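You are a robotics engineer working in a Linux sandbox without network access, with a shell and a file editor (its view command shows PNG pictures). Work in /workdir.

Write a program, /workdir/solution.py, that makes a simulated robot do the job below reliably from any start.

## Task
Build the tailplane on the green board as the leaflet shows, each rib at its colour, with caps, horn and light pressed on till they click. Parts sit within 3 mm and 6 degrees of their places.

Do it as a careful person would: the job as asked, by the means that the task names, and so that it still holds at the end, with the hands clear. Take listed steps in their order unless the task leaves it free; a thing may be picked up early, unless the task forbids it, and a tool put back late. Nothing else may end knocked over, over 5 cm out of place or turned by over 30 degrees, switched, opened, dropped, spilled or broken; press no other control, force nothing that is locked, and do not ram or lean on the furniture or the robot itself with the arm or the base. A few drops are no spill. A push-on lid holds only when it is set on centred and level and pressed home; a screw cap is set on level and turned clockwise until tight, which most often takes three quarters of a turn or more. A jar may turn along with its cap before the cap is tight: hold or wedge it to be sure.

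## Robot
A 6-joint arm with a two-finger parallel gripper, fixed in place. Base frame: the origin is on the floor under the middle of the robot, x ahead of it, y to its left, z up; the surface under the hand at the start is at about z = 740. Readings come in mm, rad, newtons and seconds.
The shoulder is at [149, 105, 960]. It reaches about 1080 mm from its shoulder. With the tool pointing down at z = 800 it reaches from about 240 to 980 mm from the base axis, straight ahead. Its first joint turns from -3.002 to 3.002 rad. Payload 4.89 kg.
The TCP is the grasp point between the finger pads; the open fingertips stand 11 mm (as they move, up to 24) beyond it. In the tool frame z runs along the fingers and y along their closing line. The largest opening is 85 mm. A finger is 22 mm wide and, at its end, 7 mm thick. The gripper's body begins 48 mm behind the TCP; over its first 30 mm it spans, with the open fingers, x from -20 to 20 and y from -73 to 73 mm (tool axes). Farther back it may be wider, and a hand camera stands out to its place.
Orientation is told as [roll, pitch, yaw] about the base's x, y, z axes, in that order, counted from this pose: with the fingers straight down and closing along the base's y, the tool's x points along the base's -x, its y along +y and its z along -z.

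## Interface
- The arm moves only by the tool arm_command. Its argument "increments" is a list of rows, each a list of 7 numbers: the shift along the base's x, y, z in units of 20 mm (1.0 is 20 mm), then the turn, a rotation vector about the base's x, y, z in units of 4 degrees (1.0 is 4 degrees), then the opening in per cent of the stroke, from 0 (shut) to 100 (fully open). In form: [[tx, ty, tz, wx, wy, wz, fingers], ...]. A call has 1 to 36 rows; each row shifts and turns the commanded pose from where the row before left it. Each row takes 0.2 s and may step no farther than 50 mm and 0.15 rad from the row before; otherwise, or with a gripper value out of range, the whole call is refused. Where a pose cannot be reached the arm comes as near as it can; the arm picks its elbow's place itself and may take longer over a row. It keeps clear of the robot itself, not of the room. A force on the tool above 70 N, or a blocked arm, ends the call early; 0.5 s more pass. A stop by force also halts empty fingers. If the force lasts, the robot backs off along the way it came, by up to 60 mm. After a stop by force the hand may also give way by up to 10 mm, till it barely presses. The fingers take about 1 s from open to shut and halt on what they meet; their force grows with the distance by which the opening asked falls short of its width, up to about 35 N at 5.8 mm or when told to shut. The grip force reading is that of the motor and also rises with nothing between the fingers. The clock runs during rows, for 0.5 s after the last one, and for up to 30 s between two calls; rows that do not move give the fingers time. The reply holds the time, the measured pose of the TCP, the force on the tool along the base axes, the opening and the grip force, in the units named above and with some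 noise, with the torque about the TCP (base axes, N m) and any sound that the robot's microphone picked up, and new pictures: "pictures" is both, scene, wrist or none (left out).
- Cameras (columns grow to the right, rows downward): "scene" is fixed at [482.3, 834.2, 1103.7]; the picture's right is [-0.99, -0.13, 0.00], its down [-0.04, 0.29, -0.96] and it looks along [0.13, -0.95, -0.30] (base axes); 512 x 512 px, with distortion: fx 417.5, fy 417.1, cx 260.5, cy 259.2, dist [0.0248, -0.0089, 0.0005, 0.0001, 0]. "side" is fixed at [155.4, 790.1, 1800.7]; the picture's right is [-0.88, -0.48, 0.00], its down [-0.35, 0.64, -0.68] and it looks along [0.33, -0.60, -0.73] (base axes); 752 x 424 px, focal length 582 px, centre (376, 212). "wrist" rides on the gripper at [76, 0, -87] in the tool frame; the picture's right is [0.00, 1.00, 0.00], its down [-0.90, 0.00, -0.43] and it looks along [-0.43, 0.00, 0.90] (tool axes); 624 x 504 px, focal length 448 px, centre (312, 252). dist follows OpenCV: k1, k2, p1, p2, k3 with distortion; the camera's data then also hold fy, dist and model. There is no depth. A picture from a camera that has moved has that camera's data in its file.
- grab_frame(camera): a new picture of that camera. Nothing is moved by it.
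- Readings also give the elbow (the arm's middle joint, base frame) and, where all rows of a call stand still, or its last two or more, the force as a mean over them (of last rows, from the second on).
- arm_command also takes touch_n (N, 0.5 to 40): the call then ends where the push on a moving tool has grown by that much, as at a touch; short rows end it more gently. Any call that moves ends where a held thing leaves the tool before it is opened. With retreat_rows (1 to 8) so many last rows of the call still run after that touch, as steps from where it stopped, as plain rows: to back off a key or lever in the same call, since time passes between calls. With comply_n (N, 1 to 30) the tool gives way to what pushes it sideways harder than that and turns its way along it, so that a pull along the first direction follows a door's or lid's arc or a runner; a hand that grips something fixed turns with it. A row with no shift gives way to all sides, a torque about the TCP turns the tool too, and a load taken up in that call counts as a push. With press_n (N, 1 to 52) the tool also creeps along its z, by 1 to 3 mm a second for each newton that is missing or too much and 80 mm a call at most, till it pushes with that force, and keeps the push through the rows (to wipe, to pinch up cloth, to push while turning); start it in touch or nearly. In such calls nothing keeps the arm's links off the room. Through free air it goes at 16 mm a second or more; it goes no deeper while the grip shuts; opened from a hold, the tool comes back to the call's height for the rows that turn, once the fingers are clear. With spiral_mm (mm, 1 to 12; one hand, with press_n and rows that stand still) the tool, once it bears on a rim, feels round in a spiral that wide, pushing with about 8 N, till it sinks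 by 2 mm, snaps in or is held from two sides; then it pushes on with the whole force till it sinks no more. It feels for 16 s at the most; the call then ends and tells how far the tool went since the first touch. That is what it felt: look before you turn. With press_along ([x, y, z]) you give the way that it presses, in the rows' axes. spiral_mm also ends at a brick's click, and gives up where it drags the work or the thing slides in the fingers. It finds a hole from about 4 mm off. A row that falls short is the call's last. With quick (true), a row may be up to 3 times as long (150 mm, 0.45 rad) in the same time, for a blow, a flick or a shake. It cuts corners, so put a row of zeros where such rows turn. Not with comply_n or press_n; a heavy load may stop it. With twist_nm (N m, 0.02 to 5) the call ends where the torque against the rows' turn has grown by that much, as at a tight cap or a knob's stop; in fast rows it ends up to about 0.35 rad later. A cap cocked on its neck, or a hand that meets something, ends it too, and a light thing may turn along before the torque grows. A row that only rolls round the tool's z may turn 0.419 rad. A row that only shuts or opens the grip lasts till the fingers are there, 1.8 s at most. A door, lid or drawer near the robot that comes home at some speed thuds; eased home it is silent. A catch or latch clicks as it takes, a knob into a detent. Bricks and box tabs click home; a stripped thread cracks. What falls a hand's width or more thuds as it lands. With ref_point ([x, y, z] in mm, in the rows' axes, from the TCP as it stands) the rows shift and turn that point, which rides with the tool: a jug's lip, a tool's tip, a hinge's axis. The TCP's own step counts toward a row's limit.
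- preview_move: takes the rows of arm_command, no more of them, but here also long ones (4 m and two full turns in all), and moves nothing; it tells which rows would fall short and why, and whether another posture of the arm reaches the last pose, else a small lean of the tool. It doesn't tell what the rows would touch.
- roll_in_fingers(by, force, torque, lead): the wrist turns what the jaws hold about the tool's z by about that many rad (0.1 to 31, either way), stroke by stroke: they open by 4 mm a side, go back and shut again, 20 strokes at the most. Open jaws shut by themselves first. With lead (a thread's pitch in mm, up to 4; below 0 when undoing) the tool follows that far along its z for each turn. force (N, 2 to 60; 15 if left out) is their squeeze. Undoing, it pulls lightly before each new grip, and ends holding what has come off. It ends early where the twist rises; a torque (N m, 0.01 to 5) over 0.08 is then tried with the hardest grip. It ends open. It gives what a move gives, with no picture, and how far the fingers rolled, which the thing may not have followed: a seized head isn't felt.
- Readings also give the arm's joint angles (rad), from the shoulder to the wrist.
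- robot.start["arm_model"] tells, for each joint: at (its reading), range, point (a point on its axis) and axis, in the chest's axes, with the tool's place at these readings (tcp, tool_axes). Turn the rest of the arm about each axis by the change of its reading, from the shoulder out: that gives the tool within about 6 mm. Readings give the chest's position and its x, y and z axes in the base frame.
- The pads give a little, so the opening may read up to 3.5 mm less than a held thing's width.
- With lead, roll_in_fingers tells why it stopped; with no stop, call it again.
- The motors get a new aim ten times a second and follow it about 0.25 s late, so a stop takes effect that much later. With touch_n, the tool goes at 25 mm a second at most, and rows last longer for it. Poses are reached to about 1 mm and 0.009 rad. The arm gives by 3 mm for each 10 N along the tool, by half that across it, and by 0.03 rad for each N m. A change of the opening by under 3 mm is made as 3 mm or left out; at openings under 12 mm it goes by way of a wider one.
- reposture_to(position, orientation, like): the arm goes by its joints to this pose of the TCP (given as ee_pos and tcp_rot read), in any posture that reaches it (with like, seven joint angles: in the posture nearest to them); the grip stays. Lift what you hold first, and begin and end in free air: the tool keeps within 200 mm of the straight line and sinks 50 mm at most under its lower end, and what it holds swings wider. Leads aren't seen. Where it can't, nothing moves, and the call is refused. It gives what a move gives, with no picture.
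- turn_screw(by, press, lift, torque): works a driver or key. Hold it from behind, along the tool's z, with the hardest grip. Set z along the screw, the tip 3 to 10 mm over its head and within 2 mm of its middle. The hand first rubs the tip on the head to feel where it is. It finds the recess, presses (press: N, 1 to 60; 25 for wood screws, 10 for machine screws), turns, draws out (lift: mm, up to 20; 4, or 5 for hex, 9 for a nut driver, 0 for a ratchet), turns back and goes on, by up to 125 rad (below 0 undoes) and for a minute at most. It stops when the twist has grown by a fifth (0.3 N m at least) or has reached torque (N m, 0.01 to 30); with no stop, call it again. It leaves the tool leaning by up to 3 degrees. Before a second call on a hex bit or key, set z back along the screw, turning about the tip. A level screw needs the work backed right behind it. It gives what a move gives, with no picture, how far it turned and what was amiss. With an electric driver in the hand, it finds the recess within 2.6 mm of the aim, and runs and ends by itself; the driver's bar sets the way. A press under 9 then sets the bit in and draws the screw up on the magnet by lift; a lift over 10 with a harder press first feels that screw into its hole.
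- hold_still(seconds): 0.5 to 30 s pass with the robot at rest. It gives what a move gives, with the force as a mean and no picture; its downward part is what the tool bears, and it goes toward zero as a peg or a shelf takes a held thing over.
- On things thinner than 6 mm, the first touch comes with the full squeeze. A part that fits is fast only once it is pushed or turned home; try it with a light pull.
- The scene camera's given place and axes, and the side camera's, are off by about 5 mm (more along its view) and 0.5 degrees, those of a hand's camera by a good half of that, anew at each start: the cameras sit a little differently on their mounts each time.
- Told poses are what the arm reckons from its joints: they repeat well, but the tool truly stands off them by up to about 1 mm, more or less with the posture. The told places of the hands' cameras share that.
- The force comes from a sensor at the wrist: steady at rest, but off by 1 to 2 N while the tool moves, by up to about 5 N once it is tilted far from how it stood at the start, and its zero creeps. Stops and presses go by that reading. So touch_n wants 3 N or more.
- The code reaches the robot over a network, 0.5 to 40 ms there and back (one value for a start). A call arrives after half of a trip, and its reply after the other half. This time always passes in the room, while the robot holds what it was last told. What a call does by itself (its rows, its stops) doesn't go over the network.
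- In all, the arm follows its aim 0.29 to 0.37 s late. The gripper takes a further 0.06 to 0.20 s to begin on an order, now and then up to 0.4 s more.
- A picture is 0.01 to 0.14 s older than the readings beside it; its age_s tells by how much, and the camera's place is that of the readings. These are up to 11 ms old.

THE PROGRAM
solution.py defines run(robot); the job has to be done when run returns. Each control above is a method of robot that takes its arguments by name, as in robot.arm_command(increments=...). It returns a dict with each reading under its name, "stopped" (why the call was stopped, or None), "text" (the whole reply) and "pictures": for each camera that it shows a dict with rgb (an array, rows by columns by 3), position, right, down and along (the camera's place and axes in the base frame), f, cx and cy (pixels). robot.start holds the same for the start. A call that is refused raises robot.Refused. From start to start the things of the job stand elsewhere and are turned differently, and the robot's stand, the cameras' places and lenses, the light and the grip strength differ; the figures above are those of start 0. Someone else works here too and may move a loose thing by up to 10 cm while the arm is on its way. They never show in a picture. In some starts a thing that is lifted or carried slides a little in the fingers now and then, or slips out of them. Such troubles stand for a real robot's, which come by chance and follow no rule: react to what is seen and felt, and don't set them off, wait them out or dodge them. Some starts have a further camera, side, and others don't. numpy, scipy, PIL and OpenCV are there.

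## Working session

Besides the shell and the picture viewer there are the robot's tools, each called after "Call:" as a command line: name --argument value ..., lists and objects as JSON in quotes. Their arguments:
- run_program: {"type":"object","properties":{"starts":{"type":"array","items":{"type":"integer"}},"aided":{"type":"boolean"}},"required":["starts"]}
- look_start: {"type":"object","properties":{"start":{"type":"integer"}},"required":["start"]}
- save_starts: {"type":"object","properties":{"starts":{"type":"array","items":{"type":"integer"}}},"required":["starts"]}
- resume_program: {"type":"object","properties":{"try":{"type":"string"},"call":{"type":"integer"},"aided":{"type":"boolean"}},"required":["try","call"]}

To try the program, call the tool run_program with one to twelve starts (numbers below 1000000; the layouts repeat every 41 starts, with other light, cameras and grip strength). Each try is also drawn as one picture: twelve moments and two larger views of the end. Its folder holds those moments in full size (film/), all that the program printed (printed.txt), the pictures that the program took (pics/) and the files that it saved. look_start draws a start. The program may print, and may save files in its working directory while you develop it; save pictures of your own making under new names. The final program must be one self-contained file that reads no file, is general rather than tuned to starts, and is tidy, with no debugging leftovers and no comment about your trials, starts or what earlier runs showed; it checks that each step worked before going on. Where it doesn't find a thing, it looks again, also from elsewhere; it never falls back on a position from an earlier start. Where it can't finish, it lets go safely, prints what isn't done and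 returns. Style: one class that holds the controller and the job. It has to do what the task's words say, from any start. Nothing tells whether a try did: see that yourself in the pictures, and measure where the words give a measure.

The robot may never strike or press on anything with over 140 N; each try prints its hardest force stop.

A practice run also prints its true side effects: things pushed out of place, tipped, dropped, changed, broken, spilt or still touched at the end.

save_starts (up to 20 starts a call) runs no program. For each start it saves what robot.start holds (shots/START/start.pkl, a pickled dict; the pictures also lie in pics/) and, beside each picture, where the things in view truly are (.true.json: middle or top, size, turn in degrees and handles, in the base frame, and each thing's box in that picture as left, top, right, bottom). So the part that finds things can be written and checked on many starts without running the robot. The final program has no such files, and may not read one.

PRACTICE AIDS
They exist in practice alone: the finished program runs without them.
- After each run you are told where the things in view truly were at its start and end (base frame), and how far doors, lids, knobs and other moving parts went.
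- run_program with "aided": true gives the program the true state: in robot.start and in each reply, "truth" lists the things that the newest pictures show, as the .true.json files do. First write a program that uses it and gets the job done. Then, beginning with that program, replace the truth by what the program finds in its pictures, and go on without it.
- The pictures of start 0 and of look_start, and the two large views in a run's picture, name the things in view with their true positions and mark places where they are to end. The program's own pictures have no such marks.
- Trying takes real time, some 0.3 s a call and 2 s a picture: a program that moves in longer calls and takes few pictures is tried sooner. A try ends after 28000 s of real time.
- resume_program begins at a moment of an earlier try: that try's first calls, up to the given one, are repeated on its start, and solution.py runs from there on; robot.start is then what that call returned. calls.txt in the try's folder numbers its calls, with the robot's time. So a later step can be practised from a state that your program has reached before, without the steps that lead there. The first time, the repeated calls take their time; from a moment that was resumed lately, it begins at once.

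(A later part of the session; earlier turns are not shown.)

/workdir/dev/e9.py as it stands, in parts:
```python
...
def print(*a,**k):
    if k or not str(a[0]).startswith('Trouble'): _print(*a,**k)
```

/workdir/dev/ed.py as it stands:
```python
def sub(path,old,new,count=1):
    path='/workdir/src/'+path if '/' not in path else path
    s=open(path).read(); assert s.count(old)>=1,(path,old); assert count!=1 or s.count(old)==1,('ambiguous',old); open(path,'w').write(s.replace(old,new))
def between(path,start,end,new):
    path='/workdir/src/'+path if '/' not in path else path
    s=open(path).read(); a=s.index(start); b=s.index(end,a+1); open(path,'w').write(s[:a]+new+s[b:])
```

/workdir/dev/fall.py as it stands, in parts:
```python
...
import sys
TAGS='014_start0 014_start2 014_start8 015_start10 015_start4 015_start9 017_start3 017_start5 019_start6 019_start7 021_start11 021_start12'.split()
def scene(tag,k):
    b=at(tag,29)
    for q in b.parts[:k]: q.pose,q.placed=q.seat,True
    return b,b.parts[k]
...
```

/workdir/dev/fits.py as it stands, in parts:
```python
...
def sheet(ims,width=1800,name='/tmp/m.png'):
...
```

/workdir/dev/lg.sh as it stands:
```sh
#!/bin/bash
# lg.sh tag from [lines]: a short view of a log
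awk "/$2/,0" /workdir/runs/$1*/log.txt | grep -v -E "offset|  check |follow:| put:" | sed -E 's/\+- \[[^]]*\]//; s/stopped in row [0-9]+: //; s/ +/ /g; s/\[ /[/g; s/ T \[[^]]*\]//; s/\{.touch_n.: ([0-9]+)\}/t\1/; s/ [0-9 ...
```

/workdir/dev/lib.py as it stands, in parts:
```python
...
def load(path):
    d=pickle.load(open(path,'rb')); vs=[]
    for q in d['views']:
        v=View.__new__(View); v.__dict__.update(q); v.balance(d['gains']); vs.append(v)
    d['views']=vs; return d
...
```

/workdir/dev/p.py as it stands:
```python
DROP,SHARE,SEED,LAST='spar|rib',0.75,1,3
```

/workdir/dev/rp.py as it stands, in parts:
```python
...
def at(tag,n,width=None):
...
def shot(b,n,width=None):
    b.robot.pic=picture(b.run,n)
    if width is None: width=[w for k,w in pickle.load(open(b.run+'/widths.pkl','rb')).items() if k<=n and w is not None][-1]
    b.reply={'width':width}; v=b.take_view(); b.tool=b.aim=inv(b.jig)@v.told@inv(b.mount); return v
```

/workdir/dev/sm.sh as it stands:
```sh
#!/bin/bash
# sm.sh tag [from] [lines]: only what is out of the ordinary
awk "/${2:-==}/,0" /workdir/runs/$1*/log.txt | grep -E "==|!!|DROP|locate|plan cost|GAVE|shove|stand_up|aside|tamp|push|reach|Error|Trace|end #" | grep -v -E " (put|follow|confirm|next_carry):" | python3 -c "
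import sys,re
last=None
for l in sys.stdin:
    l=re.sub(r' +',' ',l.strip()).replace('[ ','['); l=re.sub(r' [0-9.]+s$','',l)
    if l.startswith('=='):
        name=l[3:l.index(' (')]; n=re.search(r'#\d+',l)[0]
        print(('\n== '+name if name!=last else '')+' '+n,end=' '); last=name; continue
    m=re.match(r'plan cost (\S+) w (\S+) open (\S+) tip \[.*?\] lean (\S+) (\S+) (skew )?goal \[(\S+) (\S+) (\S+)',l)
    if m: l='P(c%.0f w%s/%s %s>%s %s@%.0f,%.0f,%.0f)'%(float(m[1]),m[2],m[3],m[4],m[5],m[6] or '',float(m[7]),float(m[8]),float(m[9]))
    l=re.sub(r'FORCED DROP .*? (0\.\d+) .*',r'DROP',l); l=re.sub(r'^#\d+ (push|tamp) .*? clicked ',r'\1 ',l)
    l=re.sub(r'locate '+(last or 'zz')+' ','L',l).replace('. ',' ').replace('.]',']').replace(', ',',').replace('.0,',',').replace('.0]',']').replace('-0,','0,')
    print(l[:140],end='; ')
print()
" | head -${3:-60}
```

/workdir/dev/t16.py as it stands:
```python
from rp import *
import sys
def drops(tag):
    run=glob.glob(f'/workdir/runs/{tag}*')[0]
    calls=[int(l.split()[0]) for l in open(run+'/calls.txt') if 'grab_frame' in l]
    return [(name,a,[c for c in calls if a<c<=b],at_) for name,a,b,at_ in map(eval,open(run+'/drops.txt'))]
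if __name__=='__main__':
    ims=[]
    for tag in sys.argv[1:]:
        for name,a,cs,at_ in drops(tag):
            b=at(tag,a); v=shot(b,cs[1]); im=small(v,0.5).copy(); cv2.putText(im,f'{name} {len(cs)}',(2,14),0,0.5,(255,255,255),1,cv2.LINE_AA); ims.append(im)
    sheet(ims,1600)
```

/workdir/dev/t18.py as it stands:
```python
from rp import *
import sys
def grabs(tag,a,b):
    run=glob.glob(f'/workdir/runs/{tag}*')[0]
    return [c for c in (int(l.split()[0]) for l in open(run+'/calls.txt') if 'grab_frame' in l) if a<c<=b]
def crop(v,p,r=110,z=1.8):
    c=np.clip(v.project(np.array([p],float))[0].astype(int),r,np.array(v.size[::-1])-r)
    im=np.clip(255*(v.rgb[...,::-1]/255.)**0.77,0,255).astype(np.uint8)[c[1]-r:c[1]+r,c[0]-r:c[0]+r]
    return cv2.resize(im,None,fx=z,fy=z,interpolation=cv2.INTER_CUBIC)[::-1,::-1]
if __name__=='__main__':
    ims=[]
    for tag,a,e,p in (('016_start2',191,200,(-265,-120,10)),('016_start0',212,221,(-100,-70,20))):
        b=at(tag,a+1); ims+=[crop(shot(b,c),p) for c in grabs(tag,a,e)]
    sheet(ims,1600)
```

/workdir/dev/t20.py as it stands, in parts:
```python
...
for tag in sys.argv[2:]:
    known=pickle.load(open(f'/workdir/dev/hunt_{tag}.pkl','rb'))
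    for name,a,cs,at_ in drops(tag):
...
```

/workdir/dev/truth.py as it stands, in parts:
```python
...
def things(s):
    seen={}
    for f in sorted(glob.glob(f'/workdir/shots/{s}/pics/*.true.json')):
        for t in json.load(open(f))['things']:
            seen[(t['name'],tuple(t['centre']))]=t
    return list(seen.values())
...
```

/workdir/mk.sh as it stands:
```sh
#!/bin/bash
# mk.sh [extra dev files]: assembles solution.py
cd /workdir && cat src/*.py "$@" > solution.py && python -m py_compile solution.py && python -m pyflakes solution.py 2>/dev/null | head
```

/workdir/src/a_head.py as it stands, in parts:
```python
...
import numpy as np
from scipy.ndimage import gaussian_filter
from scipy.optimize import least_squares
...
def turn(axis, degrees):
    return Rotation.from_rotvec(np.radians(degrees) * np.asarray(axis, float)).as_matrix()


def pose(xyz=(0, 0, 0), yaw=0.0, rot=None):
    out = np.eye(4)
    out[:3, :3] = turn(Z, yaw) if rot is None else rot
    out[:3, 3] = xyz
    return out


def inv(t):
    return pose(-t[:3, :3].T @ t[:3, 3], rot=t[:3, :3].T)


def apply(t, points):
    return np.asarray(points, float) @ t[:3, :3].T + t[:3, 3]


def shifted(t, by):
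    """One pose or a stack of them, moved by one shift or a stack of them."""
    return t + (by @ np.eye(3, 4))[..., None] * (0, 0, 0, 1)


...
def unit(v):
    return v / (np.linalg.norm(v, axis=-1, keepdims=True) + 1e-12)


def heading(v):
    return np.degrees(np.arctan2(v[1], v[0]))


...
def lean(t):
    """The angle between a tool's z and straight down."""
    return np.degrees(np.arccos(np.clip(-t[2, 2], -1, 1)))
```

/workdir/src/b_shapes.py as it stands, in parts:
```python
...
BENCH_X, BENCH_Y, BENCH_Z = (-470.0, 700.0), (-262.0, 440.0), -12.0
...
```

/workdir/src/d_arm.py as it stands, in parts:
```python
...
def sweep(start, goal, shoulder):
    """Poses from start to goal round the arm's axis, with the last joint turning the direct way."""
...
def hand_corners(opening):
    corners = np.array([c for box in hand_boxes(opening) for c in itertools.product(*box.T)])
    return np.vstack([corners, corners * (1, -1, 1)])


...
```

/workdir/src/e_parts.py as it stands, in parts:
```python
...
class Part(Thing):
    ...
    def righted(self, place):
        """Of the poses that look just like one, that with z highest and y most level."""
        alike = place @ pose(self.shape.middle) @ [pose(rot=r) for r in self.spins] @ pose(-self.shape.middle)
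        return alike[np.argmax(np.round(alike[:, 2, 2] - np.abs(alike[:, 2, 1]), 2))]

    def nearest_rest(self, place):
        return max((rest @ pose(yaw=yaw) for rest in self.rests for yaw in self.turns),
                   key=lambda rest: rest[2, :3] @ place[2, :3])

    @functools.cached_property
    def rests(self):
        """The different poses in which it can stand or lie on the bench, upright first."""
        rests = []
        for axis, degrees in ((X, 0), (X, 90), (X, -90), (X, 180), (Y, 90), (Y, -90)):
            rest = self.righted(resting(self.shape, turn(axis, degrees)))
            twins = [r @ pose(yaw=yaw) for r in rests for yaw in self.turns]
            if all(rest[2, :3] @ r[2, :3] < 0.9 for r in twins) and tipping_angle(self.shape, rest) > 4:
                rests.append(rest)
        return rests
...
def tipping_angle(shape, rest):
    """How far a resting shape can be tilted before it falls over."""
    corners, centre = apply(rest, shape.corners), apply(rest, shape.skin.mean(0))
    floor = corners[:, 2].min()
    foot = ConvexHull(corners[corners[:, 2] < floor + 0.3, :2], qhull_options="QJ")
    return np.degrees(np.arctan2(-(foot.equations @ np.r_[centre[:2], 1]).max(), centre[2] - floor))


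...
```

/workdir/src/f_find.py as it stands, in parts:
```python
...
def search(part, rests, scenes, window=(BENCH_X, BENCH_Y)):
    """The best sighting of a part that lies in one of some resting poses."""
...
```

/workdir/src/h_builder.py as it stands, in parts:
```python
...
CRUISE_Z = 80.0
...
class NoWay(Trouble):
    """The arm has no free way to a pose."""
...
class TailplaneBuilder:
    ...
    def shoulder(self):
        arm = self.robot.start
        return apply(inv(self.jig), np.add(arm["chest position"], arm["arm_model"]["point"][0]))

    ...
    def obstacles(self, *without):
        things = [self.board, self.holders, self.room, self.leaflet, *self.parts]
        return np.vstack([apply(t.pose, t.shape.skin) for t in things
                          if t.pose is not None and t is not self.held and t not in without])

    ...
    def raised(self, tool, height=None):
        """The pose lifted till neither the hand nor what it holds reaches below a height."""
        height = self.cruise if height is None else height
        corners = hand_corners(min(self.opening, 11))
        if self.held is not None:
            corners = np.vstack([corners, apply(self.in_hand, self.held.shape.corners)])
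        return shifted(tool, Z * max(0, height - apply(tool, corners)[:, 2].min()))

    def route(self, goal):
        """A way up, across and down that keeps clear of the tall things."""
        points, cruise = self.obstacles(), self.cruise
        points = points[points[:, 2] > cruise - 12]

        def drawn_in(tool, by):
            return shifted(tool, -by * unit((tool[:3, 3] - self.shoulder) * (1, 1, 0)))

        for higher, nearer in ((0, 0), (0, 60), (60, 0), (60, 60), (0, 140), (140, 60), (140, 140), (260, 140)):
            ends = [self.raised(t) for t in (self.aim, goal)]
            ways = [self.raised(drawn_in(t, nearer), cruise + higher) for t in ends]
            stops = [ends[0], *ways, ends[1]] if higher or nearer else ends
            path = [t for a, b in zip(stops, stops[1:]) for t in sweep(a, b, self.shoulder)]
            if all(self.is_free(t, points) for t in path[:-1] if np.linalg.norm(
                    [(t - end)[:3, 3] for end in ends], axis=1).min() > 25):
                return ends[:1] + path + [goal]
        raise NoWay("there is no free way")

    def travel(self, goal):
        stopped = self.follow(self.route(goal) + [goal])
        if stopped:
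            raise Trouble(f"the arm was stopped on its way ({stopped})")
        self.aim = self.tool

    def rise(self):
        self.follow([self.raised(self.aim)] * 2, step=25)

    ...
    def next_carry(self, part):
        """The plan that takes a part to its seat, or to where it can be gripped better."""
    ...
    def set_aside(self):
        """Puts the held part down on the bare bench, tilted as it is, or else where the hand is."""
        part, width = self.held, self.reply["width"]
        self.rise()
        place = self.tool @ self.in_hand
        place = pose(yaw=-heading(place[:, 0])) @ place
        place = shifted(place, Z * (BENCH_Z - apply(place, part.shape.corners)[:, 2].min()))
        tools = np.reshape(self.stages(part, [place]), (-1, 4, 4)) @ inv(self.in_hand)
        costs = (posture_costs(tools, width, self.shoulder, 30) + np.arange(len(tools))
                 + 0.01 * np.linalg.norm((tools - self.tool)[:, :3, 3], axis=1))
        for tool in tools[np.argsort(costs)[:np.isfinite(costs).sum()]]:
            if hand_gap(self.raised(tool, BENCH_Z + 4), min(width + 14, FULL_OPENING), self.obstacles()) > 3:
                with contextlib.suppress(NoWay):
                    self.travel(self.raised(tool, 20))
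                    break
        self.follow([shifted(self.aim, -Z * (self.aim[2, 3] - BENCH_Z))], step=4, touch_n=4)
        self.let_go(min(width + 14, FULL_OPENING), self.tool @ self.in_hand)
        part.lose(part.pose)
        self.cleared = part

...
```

```bash
cd /workdir/dev && export OMP_NUM_THREADS=1 OPENBLAS_NUM_THREADS=1; (timeout 550 python t19.py 'main|red rib|block' > /tmp/c0.txt &  timeout 550 python t19.py 'elev|root cap|light|horn' > /tmp/c1.txt; wait); cat /tmp/c0.txt /tmp/c1.txt | tr -d '\n' | sed 's/ \+/ /g; s/, /,/g; s/\([0-9]s\)/\1\n/g; s/ tip\[[^]]*\]//g' | cut -c1-330
```

```text
main spar up [0. 1. 0.] [6 ax2 w28/42 lean 0>0 -> up[0,1,0] at[0,6]] 2s
main spar up [ 0. 0. -1.] [1 PINCH w10/24 lean 3 side -0] 10s
red rib up [-0. 1. -0.] [8 ax2 w34/48 lean 0>0 -> up[0,1,0] at[-41,-203]] 1s
red rib up [-0. -1. -0.] [8 ax2 w34/48 lean 0>0 -> up[0,-1,0] at[41,-203]] 1s
red rib up [-0. -0. -1.] [1 PINCH w6/20 lean 6 side -0] 4s
root block up [0. 1. 0.] [18 ax2 w34/48 lean 30>60 -> up[1,0,0] at[-2,-190]] [28 ax1 w20/34 lean 60>30 -> SEAT] 8s
root block up [ 0. -1. 0.] [17 ax2 w34/48 lean 50>40 -> up[1,0,0] at[-2,-190]] [28 ax1 w20/34 lean 60>30 -> SEAT] 8s
root block up [ 0. 0. -1.] [12 ax1 w20/34 lean 40>50 -> up[1,0,0] at[-2,-190]] [28 ax1 w20/34 lean 60>30 -> SEAT] 8s
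root block up [1. 0. 0.] [28 ax1 w20/34 lean 60>30 -> SEAT] 2s
tip block up [-0. 1. 0.] [16 ax2 w34/48 lean 42>50 -> up[1,0,0] at[-2,-190]] [12 ax1 w51/65 lean 40>50 -> up[0,0,1] at[-338,-10]] [12 ax1 w51/65 lean 0>0 -> SEAT] 8s
tip block up [ 0. -1. 0.] [23 ax2 w34/48 lean 40>50 -> up[1,0,0] at[-2,-190]] [12 ax1 w51/65 lean 50>40 -> up[0,0,1] at[-338,-10]] [12 ax1 w51/65 lean 0>0 -> SEAT] 6s
tip block up [ 0. -0.2 -1. ] [13 ax1 w51/65 lean 51>40 -> up[1,0,0] at[-2,-190]] [12 ax1 w51/65 lean 50>40 -> up[0,0,1] at[-338,-10]] [12 ax1 w51/65 lean 0>0 -> SEAT] 4s
tip block up [1. 0. 0.] [12 ax1 w51/65 lean 50>40 -> up[0,0,1] at[-338,-10]] [12 ax1 w51/65 lean 0>0 -> SEAT] 2s
elevator up [-0. 1. 0.] [1 PINCH w12/26 lean 11 side 0] 4s
elevator up [ 0. -1. 0.] [1 PINCH w12/26 lean 1 side -0] 4s
elevator up [ 0. 0. -1.] [1 PINCH w48/62 lean 1 side 0] 4s
root cap up [ 1. -0. 0.] [1 ax1 w16/30 lean 0>0 -> up[1,0,0] at[-2,-202]] [21 ax1 w16/30 lean 60>30 -> up[0,0,1] at[-2,-202]] [2 ax1 w16/30 lean 0>0 -> SEAT] 32s
root cap up [-0.2 0. -1. ] [18 ax1 w16/25 lean 50>30 -> up[-1,0,0] at[-2,-202]] [21 ax1 w16/30 lean 60>30 -> up[0,0,1] at[-2,-202]] [2 ax1 w16/30 lean 0>0 -> SEAT] 24s
light up [ 1. 0. -0.] [28 ax1 w18/32 lean 60>30 -> SEAT] 6s
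light up [-0.2 -0. -1. ] [12 ax1 w18/32 lean 60>20 -> up[-1,0,0] at[226,-214]] [28 ax1 w18/32 lean 60>30 -> SEAT] 16s
horn up [ 0. 1. -0.2] [21 ax0 w24/38 lean 52>50 -> up[0,0,1] at[202,-214]] [0 ax1 w6/20 lean 0>0 -> SEAT] 2s
horn up [ 0. 0. -1.] [14 ax0 w24/38 lean 40>38 -> up[0,-1,0] at[202,-214]] [21 ax0 w24/38 lean 52>50 -> up[0,0,1] at[202,-214]] [0 ax1 w6/20 lean 0>0 -> SEAT] 6s
horn up [-1. 0. -0.2] [31 ax1 w6/20 lean 44>60 -> SEAT] 1s
```

```bash
cd /workdir/dev && python - <<'EOF'
from t16 import *
import re
for tag in ('015_start4','015_start9','015_start10','016_start0','016_start2'):
    try: known=pickle.load(open(f'hunt_{tag}.pkl','rb'))
    except Exception as e: print(tag,'none'); continue
    for name,a,cs,at_ in drops(tag):
        b=at(tag,a); p=b.P[name]; q=known.get(name)
        if q is None: print(tag,name,'LOST',np.round(at_)); continue
        q=p.righted(q); m=apply(q,p.shape.middle)
        if re.search('cap|light|horn|rod|spar|elev|string',name): print(tag[4:],name,'from',np.round(at_),'to',m.round(),'up',q[2,:3].round(1))
for tag in ('014_start0','014_start2','014_start8','015_start10','017_start3','019_start6'):
    b=at(tag,29); print(tag,' '.join('%s%s'%(p.name.replace(' ','')[:7],apply(p.pose,p.shape.middle)[:2].round().astype(int).tolist()) for p in b.parts if 'rib' not in p.name and p.pose is not None).replace(', ',','), b.shoulder.round())
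EOF
grep -E "DROP|locate" ../runs/020_start7/log.txt | cut -c1-110
```

```text
start4 front stringer from [134.  79.  85.] to [136.  91.  23.] up [-0.2 -0.6  0.8]
start4 rear stringer from [ 31. -33.  86.] to [ 52. -48.  41.] up [0.1 0.7 0.7]
start4 root cap from [ 185. -159.   88.] to [ 179. -209.   -4.] up [-1.  -0.  -0.2]
start4 tip cap from [102. -85.  88.] to [ 102. -126.   -4.] up [ 1. -0.  0.]
start4 horn from [ 263. -160.  100.] to [ 220. -186.   -4.] up [ 0.1  1.  -0.2]
start4 leading edge rod from [169.  96.  76.] to [171. 104.  24.] up [0.2 0.  1. ]
start4 light from [445. -16.  89.] to [553. -87.  -3.] up [1.  0.  0.2]
start9 root cap from [-102.  -85.   88.] to [-127.  -74.    8.] up [ 0.5  0.  -0.8]
start9 elevator from [ 57. -49.  86.] to [ 84. -15.  20.] up [-0.1  0.   1. ]
start9 horn from [ 262. -226.   87.] to [ 181. -223.   -2.] up [-1.   0.  -0.2]
start9 light from [178.   8.  89.] to [200. -27.   9.] up [-1.  -0.   0.1]
start9 hinge spar from [ -0. -35.  94.] to [ -6. -13.  25.] up [-0.1  1.  -0.2]
start9 main spar from [ 0. 35. 94.] to [ 1. -2. 40.] up [-0.1  0.9  0.4]
start9 leading edge rod from [361.   3.  86.] to [375. -21.  -6.] up [-0.  0.  1.]
start9 front stringer from [205.  29.  85.] to [276.  25.  -3.] up [-0.  -0.2  1. ]
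start9 rear stringer from [ 13. -29.  85.] to [ 38. -38.  32.] up [-0. -0.  1.]
start10 light from [211.  -1.  89.] to [138.  18.   9.] up [-1. -0. -0.]
start10 root cap from [ 207. -171.   88.] to [ 234. -189.   -4.] up [ 0.1 -0.   1. ]
start10 horn from [ 331. -194.  100.] to [ 352. -212.   18.] up [ 0. -0.  1.]
start10 leading edge rod from [-0. 84. 86.] to [-1. 85. 16.] up [-0.1 -0.   1. ]
start10 elevator from [465. 103.  87.] to [487. 102.  -3.] up [-0. -0.  1.]
start10 front stringer from [-0. 35. 85.] to [ 0. 38. 38.] up [-0.  -0.1  1. ]
start10 tip cap from [102. -85.  88.] to [ 33. -80.   9.] up [ 1.   0.  -0.3]
start10 rear stringer from [261.  13.  85.] to [283.   6.  -7.] up [0.  0.1 1. ]
014_start0 mainspa[0,-211] hingesp[0,-166] rootblo[-328,140] tipbloc[-412,85] rootbra[-304,-2] tipbrac[-239,115] elevato[410,-40] rootcap[163,-131] tipcap[200,-212] frontst[237,1] rearstr[297,-4] leading[331,-16] light[537,-2] horn[305,-198] [-101. -645.  208.]
014_start2 mainspa[0,-211] hingesp[0,-166] rootblo[-309,119] tipbloc[-416,109] rootbra[-224,69] tipbrac[-303,-1] elevato[420,28] rootcap[265,-198] tipcap[226,-221] frontst[520,16] rearstr[253,-3] leading[333,-12] light[491,-193] horn[351,-211] [-102. -695.  207.]
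014_start8 mainspa[0,-211] hingesp[-216,-250] rootblo[-346,193] tipbloc[-425,31] rootbra[-247,13] tipbrac[-316,60] elevato[453,78] rootcap[180,-148] tipcap[129,-134] frontst[245,-8] rearstr[295,-5] leading[331,-15] light[372,-170] horn[305,-216] [-100. -795.  208.]
015_start10 mainspa[0,-211] hingesp[0,-166] rootblo[-240,61] tipbloc[-371,69] rootbra[-270,238] tipbrac[-85,160] elevato[489,103] rootcap[231,-188] tipcap[283,-222] frontst[244,-9] rearstr[282,11] leading[348,18] light[439,-119] horn[352,-211] [ 148. -694.  209.]
017_start3 mainspa[1,-211] hingesp[0,-166] rootblo[-323,57] tipbloc[-388,165] rootbra[-55,162] tipbrac[-254,16] elevato[448,87] rootcap[276,-174] tipcap[214,-229] frontst[227,-63] rearstr[291,-7] leading[331,-17] light[405,-182] horn[325,-236] [ -51. -795.  208.]
019_start6 hingesp[0,-166] rootblo[-335,73] tipbloc[-405,103] rootbra[-276,90] tipbrac[-235,177] elevato[505,37] rootcap[166,-137] tipcap[285,-198] frontst[239,-25] rearstr[303,-15] leading[369,29] light[479,-211] horn[412,-177] [   1. -745.  208.]
   FORCED DROP root block 0.51 [-177.4   79.8   97. ]
   #186 locate root block        0.89 [-242.  133.   -2.] up [0.0, -1.0, 0.0] yaw 68 3s
   FORCED DROP tip block 0.60 [-32.  127.4 100.2]
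   #238 locate tip bracket       0.16 4s
   #238 locate tip block         0.73 [-54. 145.  19.] up [-0.01, -0.57, 0.82] yaw -177 14s
   #256 locate tip block         0.71 [-53. 147.  19.] up [-0.01, -0.56, 0.83] yaw -179 14s
   #273 locate tip block         0.70 [-52. 149.   8.] up [-0.0, 0.0, 1.0] yaw 180 14s
   FORCED DROP root bracket 0.55 [-190.5  -34.1   94. ]
   #311 locate root bracket      0.83 [-242.   -0.    2.] up [0.0, -0.0, 1.0] yaw -68 1s
   #335 locate tip bracket       0.81 [ 31. 164.   2.] up [0.0, 0.0, 1.0] yaw 155 1s
   FORCED DROP elevator 0.61 [117.9 -34.2  86.2]
   #374 locate elevator          0.67 [149.  -8.  45.] up [-0.0, -0.04, 1.0] yaw -45 15s
   FORCED DROP root cap 0.20 [ 200.1 -207.2   87.8]
   #412 locate root cap          0.96 [ 189. -186.   -4.] up [-0.0, 0.0, 1.0] yaw 0 0s
   #421 locate root cap          0.95 [ 189. -186.   -4.] up [-0.0, 0.0, 1.0] yaw 0 0s
   FORCED DROP tip cap 0.47 [ 217.6 -155.2   87.8]
   #462 locate tip cap           0.35 [122. -50.  -4.] up [-0.19, -0.0, -0.98] yaw 105 5s
   #481 locate tip cap           0.51 [278. 211.  -4.] up [-0.0, -0.0, 1.0] yaw 0 12s
   #489 locate tip cap           0.32 6s
   #499 locate tip cap           0.42 [117. -57.  -4.] up [-0.19, 0.0, -0.98] yaw -105 7s
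   #508 locate tip cap           0.42 [116. -59.  -4.] up [-0.19, -0.0, -0.98] yaw -105 7s
   #522 locate tip cap           0.26 6s
   #540 locate tip cap           0.41 [ 381. -214.   -4.] up [1.0, 0.0, -0.0] yaw -104 16s
   #548 locate tip cap           0.35 [ 378. -203.   -4.] up [-0.0, 0.0, 1.0] yaw 0 7s
   #566 locate tip cap           0.37 [ 382. -218.   -4.] up [0.0, -0.0, 1.0] yaw -0 7s
   #585 locate tip cap           0.37 [ 381. -218.   -4.] up [-0.0, -0.0, 1.0] yaw -0 15s
   #593 locate tip cap           0.27 7s
   #603 locate tip cap           0.37 [ 380. -218.   -4.] up [-1.0, 0.0, 0.0] yaw 86 6s
   #622 locate tip cap           0.38 [ 380. -218.   -4.] up [-1.0, 0.0, 0.0] yaw 90 16s
   #630 locate tip cap           0.27 7s
   #640 locate tip cap           0.40 [ 380. -218.   -4.] up [0.0, -0.0, 1.0] yaw -0 5s
   #659 locate tip cap           0.38 [ 380. -218.   -4.] up [0.0, -0.0, 1.0] yaw -0 14s
   #667 locate tip cap           0.30 6s
   FORCED DROP front stringer 0.72 [100.   57.5  85.2]
   #691 locate front stringer    0.71 [ 74. 125.   7.] up [-0.1, -0.01, 0.99] yaw 20 10s
   FORCED DROP rear stringer 0.51 [148.8   6.5  85.1]
   #734 locate rear stringer     0.80 [179. -10.  43.] up [0.13, -0.05, 0.99] yaw -150 10s
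   FORCED DROP leading edge rod 0.70 [103.6  94.7  86.1]
   #774 locate leading edge rod  0.78 [143.  88.  32.] up [0.28, -0.04, 0.96] yaw -37 11s
   FORCED DROP light 0.53 [304.2 -71.   89.5]
   #813 locate light             0.79 [384. -86.  -3.] up [1.0, -0.02, -0.05] yaw 74 5s
   #822 locate light             0.66 [384. -85.  -3.] up [1.0, -0.02, -0.05] yaw 73 6s
   FORCED DROP horn 0.54 [ 159.6 -102.6  100. ]
   #870 locate horn              0.69 [ 234. -115.   -5.] up [-0.0, 0.98, -0.21] yaw 120 10s
   #879 locate horn              0.72 [ 234. -115.   -5.] up [0.0, 0.98, -0.21] yaw 121 0s
```

```bash
cd /workdir/dev && cat > /tmp/e.py <<'EOF'
from ed import *
between('h_builder.py','    def route(','    def travel(','''    def skimming(self, path):
        """A path with the held part no higher than it takes to pass over what is near, so that it can't fall far."""
        points, tops = self.obstacles()[::3], []
        own = np.vstack([hand_corners(self.reply["width"]), apply(self.in_hand, self.held.shape.points[::4])])
        for tool in path[:-1]:
            outline = apply(tool, own)
            outline = outline[outline[:, 2] < outline[:, 2].min() + 50, :2]
            near = KDTree(outline).query(points[:, :2], distance_upper_bound=35)[0] < 35
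            tops.append(points[near, 2].max(initial=BENCH_Z))
        heights = np.minimum(maximum_filter1d(tops, 3) + 15 + 0.02 * self.held.shape.length, self.cruise)
        low = [self.raised(shifted(tool, -500 * Z), height) for tool, height in zip(path, heights)]
        low[0] = shifted(low[0], Z * max(0, (self.aim - low[0])[2, 3]))
        return low[:1] * 2 + low + path[-1:]

    def route(self, goal):
        """A way up, across and down that keeps clear of the tall things."""
        points, cruise = self.obstacles(), self.cruise
        points = points[points[:, 2] > CRUISE_Z - 20]
        ends = np.array([self.raised(t) for t in (self.aim, goal)])

        def drawn_in(tool, by):
            return shifted(tool, -by * unit((tool[:3, 3] - self.shoulder) * (1, 1, 0)))

        def is_free(tool):
            return np.linalg.norm((ends - tool)[:, :3, 3], axis=1).min() < 25 or self.is_free(tool, points)

        for higher, nearer in ((0, 0), (0, 60), (60, 0), (60, 60), (0, 140), (140, 60), (140, 140), (260, 140)):
            ways = [self.raised(drawn_in(t, nearer), cruise + higher) for t in ends]
            stops = [ends[0], *ways, ends[1]] if higher or nearer else ends
            path = [ends[0]] + [t for a, b in zip(stops, stops[1:]) for t in sweep(a, b, self.shoulder)]
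            if all(map(is_free, path)):
                low = path if higher or self.held is None else self.skimming(path)
                return (low if low is path or all(map(is_free, low[3:])) else path) + [goal]
        raise NoWay("there is no free way")

''')
sub('a_head.py','import gaussian_filter','import gaussian_filter, maximum_filter1d')
sub('h_builder.py','''        """Puts the held part down on the bare bench, tilted as it is, or else where the hand is."""
        part, width = self.held, self.reply["width"]
        self.rise()
        place = self.tool @ self.in_hand
        place = pose(yaw=-heading(place[:, 0])) @ place
''','''        """Puts the held part down on the bare bench, tilted so that it settles well, or else where the hand is."""
        part, width = self.held, self.reply["width"]
        self.rise()
        place = self.tool @ self.in_hand
        places = [pose(rot=turn(X, tilt) @ turn(Z, -heading(place[:, 0]))) @ place for tilt in (0, -20, 20, -42, 42)]
        place = min(places[:1] + [p for p in places if lean(p @ inv(self.in_hand)) < 50], key=part.falls_to)
''')
sub('e_parts.py','''    @functools.cached_property
    def rests(self):''','''    def falls_to(self, place):
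        """The number of the rest that it ends in when it is let go so tilted."""
        ups = self.righted(place)[2, :3] @ [turn(Z, yaw) for yaw in self.turns]
        return np.argmin([np.arccos(min(1, (ups @ rest[2, :3]).max())) / tipping_angle(self.shape, rest)
                          for rest in self.rests])

    @functools.cached_property
    def rests(self):''')
EOF
PYTHONPATH=. python /tmp/e.py; cat > t23.py <<'EOF'
from fall import *
for k in (0,3,8,12,13,17,18,19):
    b,p=scene('017_start3',k); pl=b.next_carry(p); b.held,b.in_hand=p,inv(pl.hold); b.aim=b.tool=shifted(p.pose@pl.hold,14*Z); b.opening=0; b.reply={'width':pl.grip.width}
    t0=time.time(); path=b.route(b.raised(pl.goal@pl.hold))
    print(p.name,'%.1fs'%(time.time()-t0),' '.join('%.0f'%apply(t@b.in_hand,p.shape.corners)[:,2].min() for t in path))
    print('    ',[p.falls_to(pose(rot=turn(X,a))) for a in range(0,360,20)])
EOF
python t23.py | sed 's/np.int64//g; s/[()]//g'
```

```text
main spar 0.1s 42 42 42 42 42 42 42 36 36 36 80 80
     [0, 1, 1, 1, 1, 1, 1, 1, 1, 2, 1, 1, 1, 1, 1, 1, 1, 1]
yellow rib 0.1s 44 44 44 46 46 58 58 58 58 80 80
     [0, 1, 1, 1, 1, 1, 1, 1, 1, 3, 2, 2, 2, 2, 2, 2, 2, 2]
root block 0.1s 40 40 40 40 34 46 58 58 80 80
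     [0, 0, 1, 1, 1, 1, 1, 1, 3, 3, 3, 2, 2, 2, 2, 2, 2, 0]
elevator 0.3s 26 26 26 25 25 25 57 65 67 67 67 67 67 67 67 67 67 67 67 67 67 67 67 67 80 80
     [0, 0, 0, 0, 1, 1, 3, 3, 3, 3, 3, 3, 3, 2, 2, 0, 0, 0]
root cap 0.1s 22 22 22 22 44 54 54 56 56 56 56 56 56 56 80 80
     [0, 0, 0, 0, 1, 1, 0, 0, 2, 2, 2, 0, 0, 1, 1, 0, 0, 0]
leading edge rod 0.2s 18 18 18 18 21 57 61 67 67 67 67 67 67 67 67 67 80 80
     [0, 0, 0, 0, 0, 0, 0, 0, 0, 0, 0, 0, 0, 0, 0, 0, 0, 0]
light 0.2s 19 19 19 19 19 19 19 13 13 13 16 62 62 62 62 80 80
     [0, 0, 0, 0, 1, 1, 0, 0, 2, 2, 2, 0, 0, 1, 1, 0, 0, 0]
horn 0.1s 19 19 19 19 19 19 19 4 4 4 80 80
     [0, 0, 1, 1, 1, 1, 1, 1, 1, 2, 1, 1, 1, 1, 1, 1, 1, 0]
```

```bash
cd /workdir/dev && cat > /tmp/e.py <<'EOF'
from ed import *
sub('h_builder.py','''        for tool in path[:-1]:
            outline''','''        for tool in path:
            outline''')
sub('h_builder.py','''        return low[:1] * 2 + low + path[-1:]''','''        return low[:1] * 2 + low[:-1] + path[-1:]''')
EOF
PYTHONPATH=. python /tmp/e.py; cd ..; echo "DROP,SHARE,SEED,LAST='spar|rib',0.85,2,3" > dev/p.py; ./mk.sh dev/dbg.py dev/p.py dev/e9.py
```

```text
(no output)
```

Call:
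run_program --starts '[12,11]'

```text
start 12: the program ran to its end; ended at 1531 s after 542 calls; force stops 0; side effects: none; picture: runs/022_start12/film.png
truly, at the start (base frame, mm): main spar middle [545.0, 0.0, 758.0], turned -90.0 degrees; hinge spar middle [589.0, 0.0, 758.0], turned -90.0 degrees; red rib middle [626.0, 354.0, 761.0], turned -90.0 degrees; yellow rib middle [624.0, 243.0, 761.0], turned -90.0 degrees; green rib middle [621.0, 428.0, 761.0], turned -90.0 degrees; blue rib middle [619.0, 317.0, 761.0], turned -90.0 degrees; black rib middle [616.0, 391.0, 761.0], turned -90.0 degrees; white rib middle [614.0, 280.0, 761.0], turned -90.0 degrees; root block middle [856.0, 336.0, 757.0], turned -87.0 degrees; tip block middle [970.0, 402.0, 760.0], turned -92.0 degrees; hinge bracket middle [793.0, 242.0, 754.0], turned 67.0 degrees; hinge bracket middle [913.0, 177.0, 754.0], turned -155.0 degrees; elevator middle [852.0, -465.0, 746.0], turned 21.0 degrees; stringer middle [771.0, -237.0, 745.0], turned 8.0 degrees; stringer middle [749.0, -301.0, 745.0], turned 1.0 degrees; leading edge rod middle [740.0, -331.0, 750.0], turned 0.0 degrees
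truly, at the end (base frame, mm): main spar middle [790.0, 1.0, 766.0], turned -90.0 degrees; hinge spar middle [720.0, 1.0, 766.0], turned -90.0 degrees; red rib middle [781.0, 128.0, 775.0], turned -90.0 degrees; yellow rib middle [778.0, 77.0, 775.0], turned -90.0 degrees; green rib middle [776.0, 26.0, 775.0], turned -90.0 degrees; blue rib middle [774.0, -25.0, 775.0], turned -90.0 degrees; black rib middle [771.0, -76.0, 775.0], turned -90.0 degrees; white rib middle [769.0, -127.0, 775.0], turned -90.0 degrees; root block middle [984.0, 350.0, 757.0], turned -92.0 degrees; tip block middle [970.0, 402.0, 760.0], turned -92.0 degrees; hinge bracket middle [793.0, 243.0, 754.0], turned 69.0 degrees; hinge bracket middle [913.0, 177.0, 754.0], turned -155.0 degrees; elevator middle [857.0, -463.0, 746.0], turned 21.0 degrees; stringer middle [767.0, -244.0, 745.0], turned 6.0 degrees; stringer middle [749.0, -301.0, 745.0], turned 1.0 degrees; leading edge rod middle [740.0, -333.0, 750.0], turned 0.0 degrees
Not in place: root block, tip block, root bracket, tip bracket, elevator, root cap, tip cap, front stringer, rear stringer, leading edge rod, light, horn.

start 11: the program ran to its end; ended at 1230 s after 457 calls; force stops 0; side effects: none; picture: runs/022_start11/film.png
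truly, at the start (base frame, mm): main spar middle [464.0, 60.0, 754.0], turned -87.0 degrees; hinge spar middle [539.0, -150.0, 758.0], turned -90.0 degrees; red rib middle [576.0, 204.0, 761.0], turned -90.0 degrees; yellow rib middle [574.0, 93.0, 761.0], turned -90.0 degrees; green rib middle [571.0, 278.0, 761.0], turned -90.0 degrees; blue rib middle [569.0, 167.0, 761.0], turned -90.0 degrees; black rib middle [566.0, 241.0, 761.0], turned -90.0 degrees; white rib middle [564.0, 130.0, 761.0], turned -90.0 degrees; root block middle [851.0, -15.0, 757.0], turned -7.0 degrees; tip block middle [796.0, 262.0, 760.0], turned -97.0 degrees; hinge bracket middle [745.0, 112.0, 754.0], turned -140.0 degrees; hinge bracket middle [935.0, 185.0, 754.0], turned 94.0 degrees; elevator middle [785.0, -570.0, 746.0], turned -8.0 degrees; stringer middle [713.0, -390.0, 745.0], turned 2.0 degrees; stringer middle [694.0, -440.0, 745.0], turned -1.0 degrees; leading edge rod middle [690.0, -481.0, 750.0], turned 0.0 degrees
truly, at the end (base frame, mm): main spar middle [740.0, -149.0, 766.0], turned 90.0 degrees; hinge spar middle [670.0, -149.0, 766.0], turned -90.0 degrees; red rib middle [731.0, -22.0, 775.0], turned -90.0 degrees; yellow rib middle [729.0, -73.0, 775.0], turned -90.0 degrees; green rib middle [726.0, -124.0, 775.0], turned -90.0 degrees; blue rib middle [724.0, -175.0, 775.0], turned -90.0 degrees; black rib middle [721.0, -225.0, 775.0], turned -90.0 degrees; white rib middle [719.0, -277.0, 775.0], turned -90.0 degrees; root block middle [851.0, -15.0, 757.0], turned -7.0 degrees; tip block middle [796.0, 262.0, 760.0], turned -97.0 degrees; hinge bracket middle [745.0, 112.0, 754.0], turned -140.0 degrees; hinge bracket middle [935.0, 185.0, 754.0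], turned 94.0 degrees; elevator middle [785.0, -570.0, 746.0], turned -8.0 degrees; stringer middle [713.0, -390.0, 745.0], turned 2.0 degrees; stringer middle [694.0, -440.0, 745.0], turned -1.0 degrees; leading edge rod middle [690.0, -481.0, 750.0], turned 0.0 degrees
Not in place: root block, tip block, root bracket, tip bracket, elevator, root cap, tip cap, front stringer, rear stringer, leading edge rod, light, horn.
```

```bash
cd /workdir; for s in 022_start12 022_start11; do dev/sm.sh $s; done 2>&1 | cut -c1-1500
```

```text
== main spar #29 P(c1 w9/23 0>0 @0,35,0); DROP; #46 L0.72 [2 -190 10] up [0,1,-0] yaw 0;  #46 plan cost PINCH 13.1 w 8 open 22 tip [-165 3 20] lean 29; !! #54 take: the fingers missed the main spar; #64 L0.77 [7 -191 9] up [0,-1,-0] yaw 179;  #64 P(c36 w28/60 24>10 skew @0,20,4); !! #73 take: the fingers missed the main spar; #83 L0.75 [9 -189 10] up [0,1,-0] yaw 1;  #83 P(c45 w28/50 38>30 skew @0,20,4); !! #93 take: the fingers missed the main spar; #103 L0.77 [9 -193 10] up [0,-1,-0] yaw -177;  #103 P(c32 w28/37 20>0 skew @0,20,4); #122 stand_up main spar; #136 L0.59 [-0 18 14] up [0,0,1] yaw -0; #145 L0.58 [-0 18 14] up [0,0,1] yaw -0;  #145 P(c1 w9/23 0>0 @0,35,0); 
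== hinge spar #163 P(c1 w9/23 0>0 @0,-35,0); DROP; #180 L0.70 [-2 -166 6] up [0,0,1] yaw -0;  #180 P(c1 w9/23 0>0 @0,-35,0); 
== red rib #201 P(c0 w6/20 0>0 @-128,0,6); DROP; #219 L0.82 [-214 5 -0] up [0,-0.9,-0.43] yaw 90;  #219 plan cost PINCH 6.9 w 18 open 23 tip [109 4 9] lean 23; !! #230 set_aside: the red rib slipped out of the fingers; #239 L0.61 [361 25 3] up [-0.15,-0.99,-0.01] yaw -0;  #239 P(c8 w34/48 8>0 @58,-229,-9); #256 stand_up red rib; #270 L0.68 [76 -202 5] up [0,0,1] yaw 90;  #270 P(c0 w6/20 0>0 @-128,0,6); 
== yellow rib #284 P(c0 w6/20 0>0 @-76,0,6); 
== green rib #301 P(c0 w6/20 0>0 @-26,0,6); DROP; #318 L0.67 [-102 9 43] up [0.15,0,0.99] yaw 90;  #318 P(c1 w6/20 9>0 @-26,0,6); 
== blue rib #332 P(c0 w6/20 0>0 @26,0,6); DROP; #349 L0.60 [-109 -11 34] up [0.14,-0.9,0.42] yaw 90;  #349 plan cost PINCH 3.7 w 34 open 48 tip [-50 9 14] lean 7; set aside; #369 L0.74 [571 -147 -9] up [0,-1,-0] yaw -3;  #369 P(c23 w34/48 20>20 @58,-222,-9); #383 stand_up blue rib; #397 L0.64 [76 -203 5] up [0,0,1] yaw 90;  #397 P(c0 w6/20 0>0 @26,0,6); 
== black rib #413 P(c0 w6/20 0>0 @76,0,6); DROP; #430 L0.54 [26 16 17] up [0,0,1] yaw 90; #439 L0.54 [53 15 31] up [0,1,-0] yaw 90;  #439 plan cost PINCH 7.2 w 16 open 30 tip [89 -5 9] lean 5; set aside; #460 L0.64 [516 -87 -0] up [-0.09,1,0.04] yaw -99;  #460 P(c6 w34/48 6>0 @58,-187,-9); #474 stand_up black rib; #489 L0.71 [76 -203 6] up [0,0,1] yaw -90;  #489 P(c1 w6/20 0>0 @76,0,6); 
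== white rib #504 P(c0 w6/20 0>0 @128,0,6); DROP; #521 L0.66 [11 -0 46] up [0,0,1] yaw 90;  #521 P(c0 w6/20 0>0 @128,0,6); end #542 cpu 397; 

== main spar #29 P(c1 w9/23 0>0 @0,35,0); DROP; #48 L0.59 [-132 -56 14] up [-0.02,0.99,-0.14] yaw 173; #57 L0.56 [-132 -55 14] up [-0.02,0.99,-0.14] yaw 173;  #57 P(c6 w28/42 8>0 @0,20,4); #71 stand_up main spar; #85 L0.59 [-0 18 15] up [0,0,-1] yaw -180; #94 L0.50 [-0 18 14] up [0,0,1] yaw -0;  #94 P(c1 w9/23 0>0 @0,35,0); 
== hinge spar #110 P(c1 w9/23 0>0 @0,-35,0); DROP; #127 L0.62 [-1 -166 6] up [0,0,1] yaw -0;  #127 P(c1 w9/23 0>0 @0,-35,0); 
== red rib #150 P(c0 w6/20 0>0 @-128,0,6); DROP; #167 L0.66 [-354 -128 10] up [0,0,1] yaw 90;  #167 P(c0 w6/20 0>0 @-128,0,6); 
== yellow rib #181 P(c0 w6/20 0>0 @-76,0,6); DROP; #198 L0.60 [-102 -14 32] up [0.02,1,0.08] yaw 91;  #198 P(c23 w34/48 10>10 @-58,-227,-9); #213 stand_up yellow rib; #230 L0.68 [-77 -202 5] up [0,0,1] yaw 89;  #230 P(c0 w6/20 0>0 @-76,0,6); 
== green rib #244 P(c0 w6/20 0>0 @-26,0,6); DROP; #261 L0.66 [-428 -132 9] up [0,0,1] yaw 90;  #261 P(c0 w6/20 0>0 @-26,0,6); 
== blue rib #277 P(c0 w6/20 0>0 @26,0,6); 
== black rib #292 P(c0 w6/20 0>0 @76,0,6); DROP; #309 L0.52 [26 16 17] up [0,0,-1] yaw 90; #318 L0.50 [51 18 32] up [0,1,-0] yaw 91;  #318 plan cost PINCH 4.6 w 18 open 32 tip [89 -7 8] lean 10; set aside; #338 L0.59 [-259 -96 6] up [0,1,-0] yaw 92; #347 L0.58 [-259 -97 6] up [0,1,0] yaw 91;  #347 !! #347 take: there is no way to grip the black rib; #347 shove black rib; #362 L0.54 [-219 -115 6] up [-0.03,1,-0.06] yaw 53; #371 L0.51 [-219 -115 6] up [-0.03,1,-0.06] yaw 53;  #371 P(c6 w34/48 4>0 @-58,-219,-9); #386 stand_up black rib; #403 L0.60 [-77 -201 5] up [0,0,1] yaw 90;  #403 P(c0 w6/20 0>0 @76,0,6); 
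== white rib #418 P(c0 w6/20 0>0 @128,0,6); DROP; #435 L0.71 [-280 -138 9] up [0,0,1] yaw 90;  #435 P(c0 w6/20 0>0 @128,0,6); end #457 cpu 292; 
```

```bash
cd /workdir/dev && cat > t22.py <<'EOF'
from t18 import *
ims=[]
for tag,a,e,p,r in (('022_start12',34,46,(2,-190,10),190),('022_start12',54,64,(2,-190,10),190),('022_start12',448,460,(516,-87,0),130),('022_start11',326,338,(-259,-96,6),130)):
    b=at(tag,a+1); cs=grabs(tag,a,e)[-4:]
    ims+=[crop(shot(b,c),p,r,190/r) for c in cs]
sheet(ims,1550)
EOF
python t22.py; cd ..; dev/lg.sh 022_start11 '#318 locate' 14 200;  dev/lg.sh 022_start12 '#219 locate' 10 200
```

```text
 #318 locate black rib 0.50 [51. 18. 32.] up [-0.0, 1.0, -0.0] yaw 91
== black rib (after #318, t=829)
 plan cost PINCH 4.6 w 18 open 32 tip [89. -7. 8.] lean 10
 #320 confirm sup 0.52 col 1.00 [0.2 0.3 0. 0. 0. 0. ]
 #325 took w 4.1
 #328 t4 tcp [-255.1 -27.6 36.7] F [0.2 0.6 2.2] w 5.2 touch 
 set aside
 find_again black rib [-325.8 -34. 20. ]
 #338 locate black rib 0.59 [-259. -96. 6.] up [-0.0, 1.0, -0.0] yaw 92
 #347 locate black rib 0.58 [-259. -97. 6.] up [-0.0, 1.0, 0.0] yaw 91
== black rib (after #347, t=930)
 !! #347 next_carry: there is no way to grip the black rib
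 !! #347 take: there is no way to grip the black rib
 #347 shove black rib
 #219 locate red rib 0.82 [-214. 5. -0.] up [0.0, -0.9, -0.43] yaw 90
== red rib (after #219, t=657)
 plan cost PINCH 6.9 w 18 open 23 tip [109. 4. 9.] lean 23
 #221 confirm sup 0.64 col 1.00 [-0.4 0.8 -0. -0. 0. -0. ]
 #227 took w 16.3
 #230 t4 tcp [393.9 36.4 39. ] F [1.4 0.3 -0.3] w 0.0 the held thing left the tool; the commanded pose is now the measured one 
 !! #230 set_aside: the red rib slipped out of the fingers
 find_again red rib [393.8 -46. 23. ]
 #239 locate red rib 0.61 [361. 25. 3.] up [-0.15, -0.99, -0.01] yaw -0
== red rib (after #239, t=721)
```

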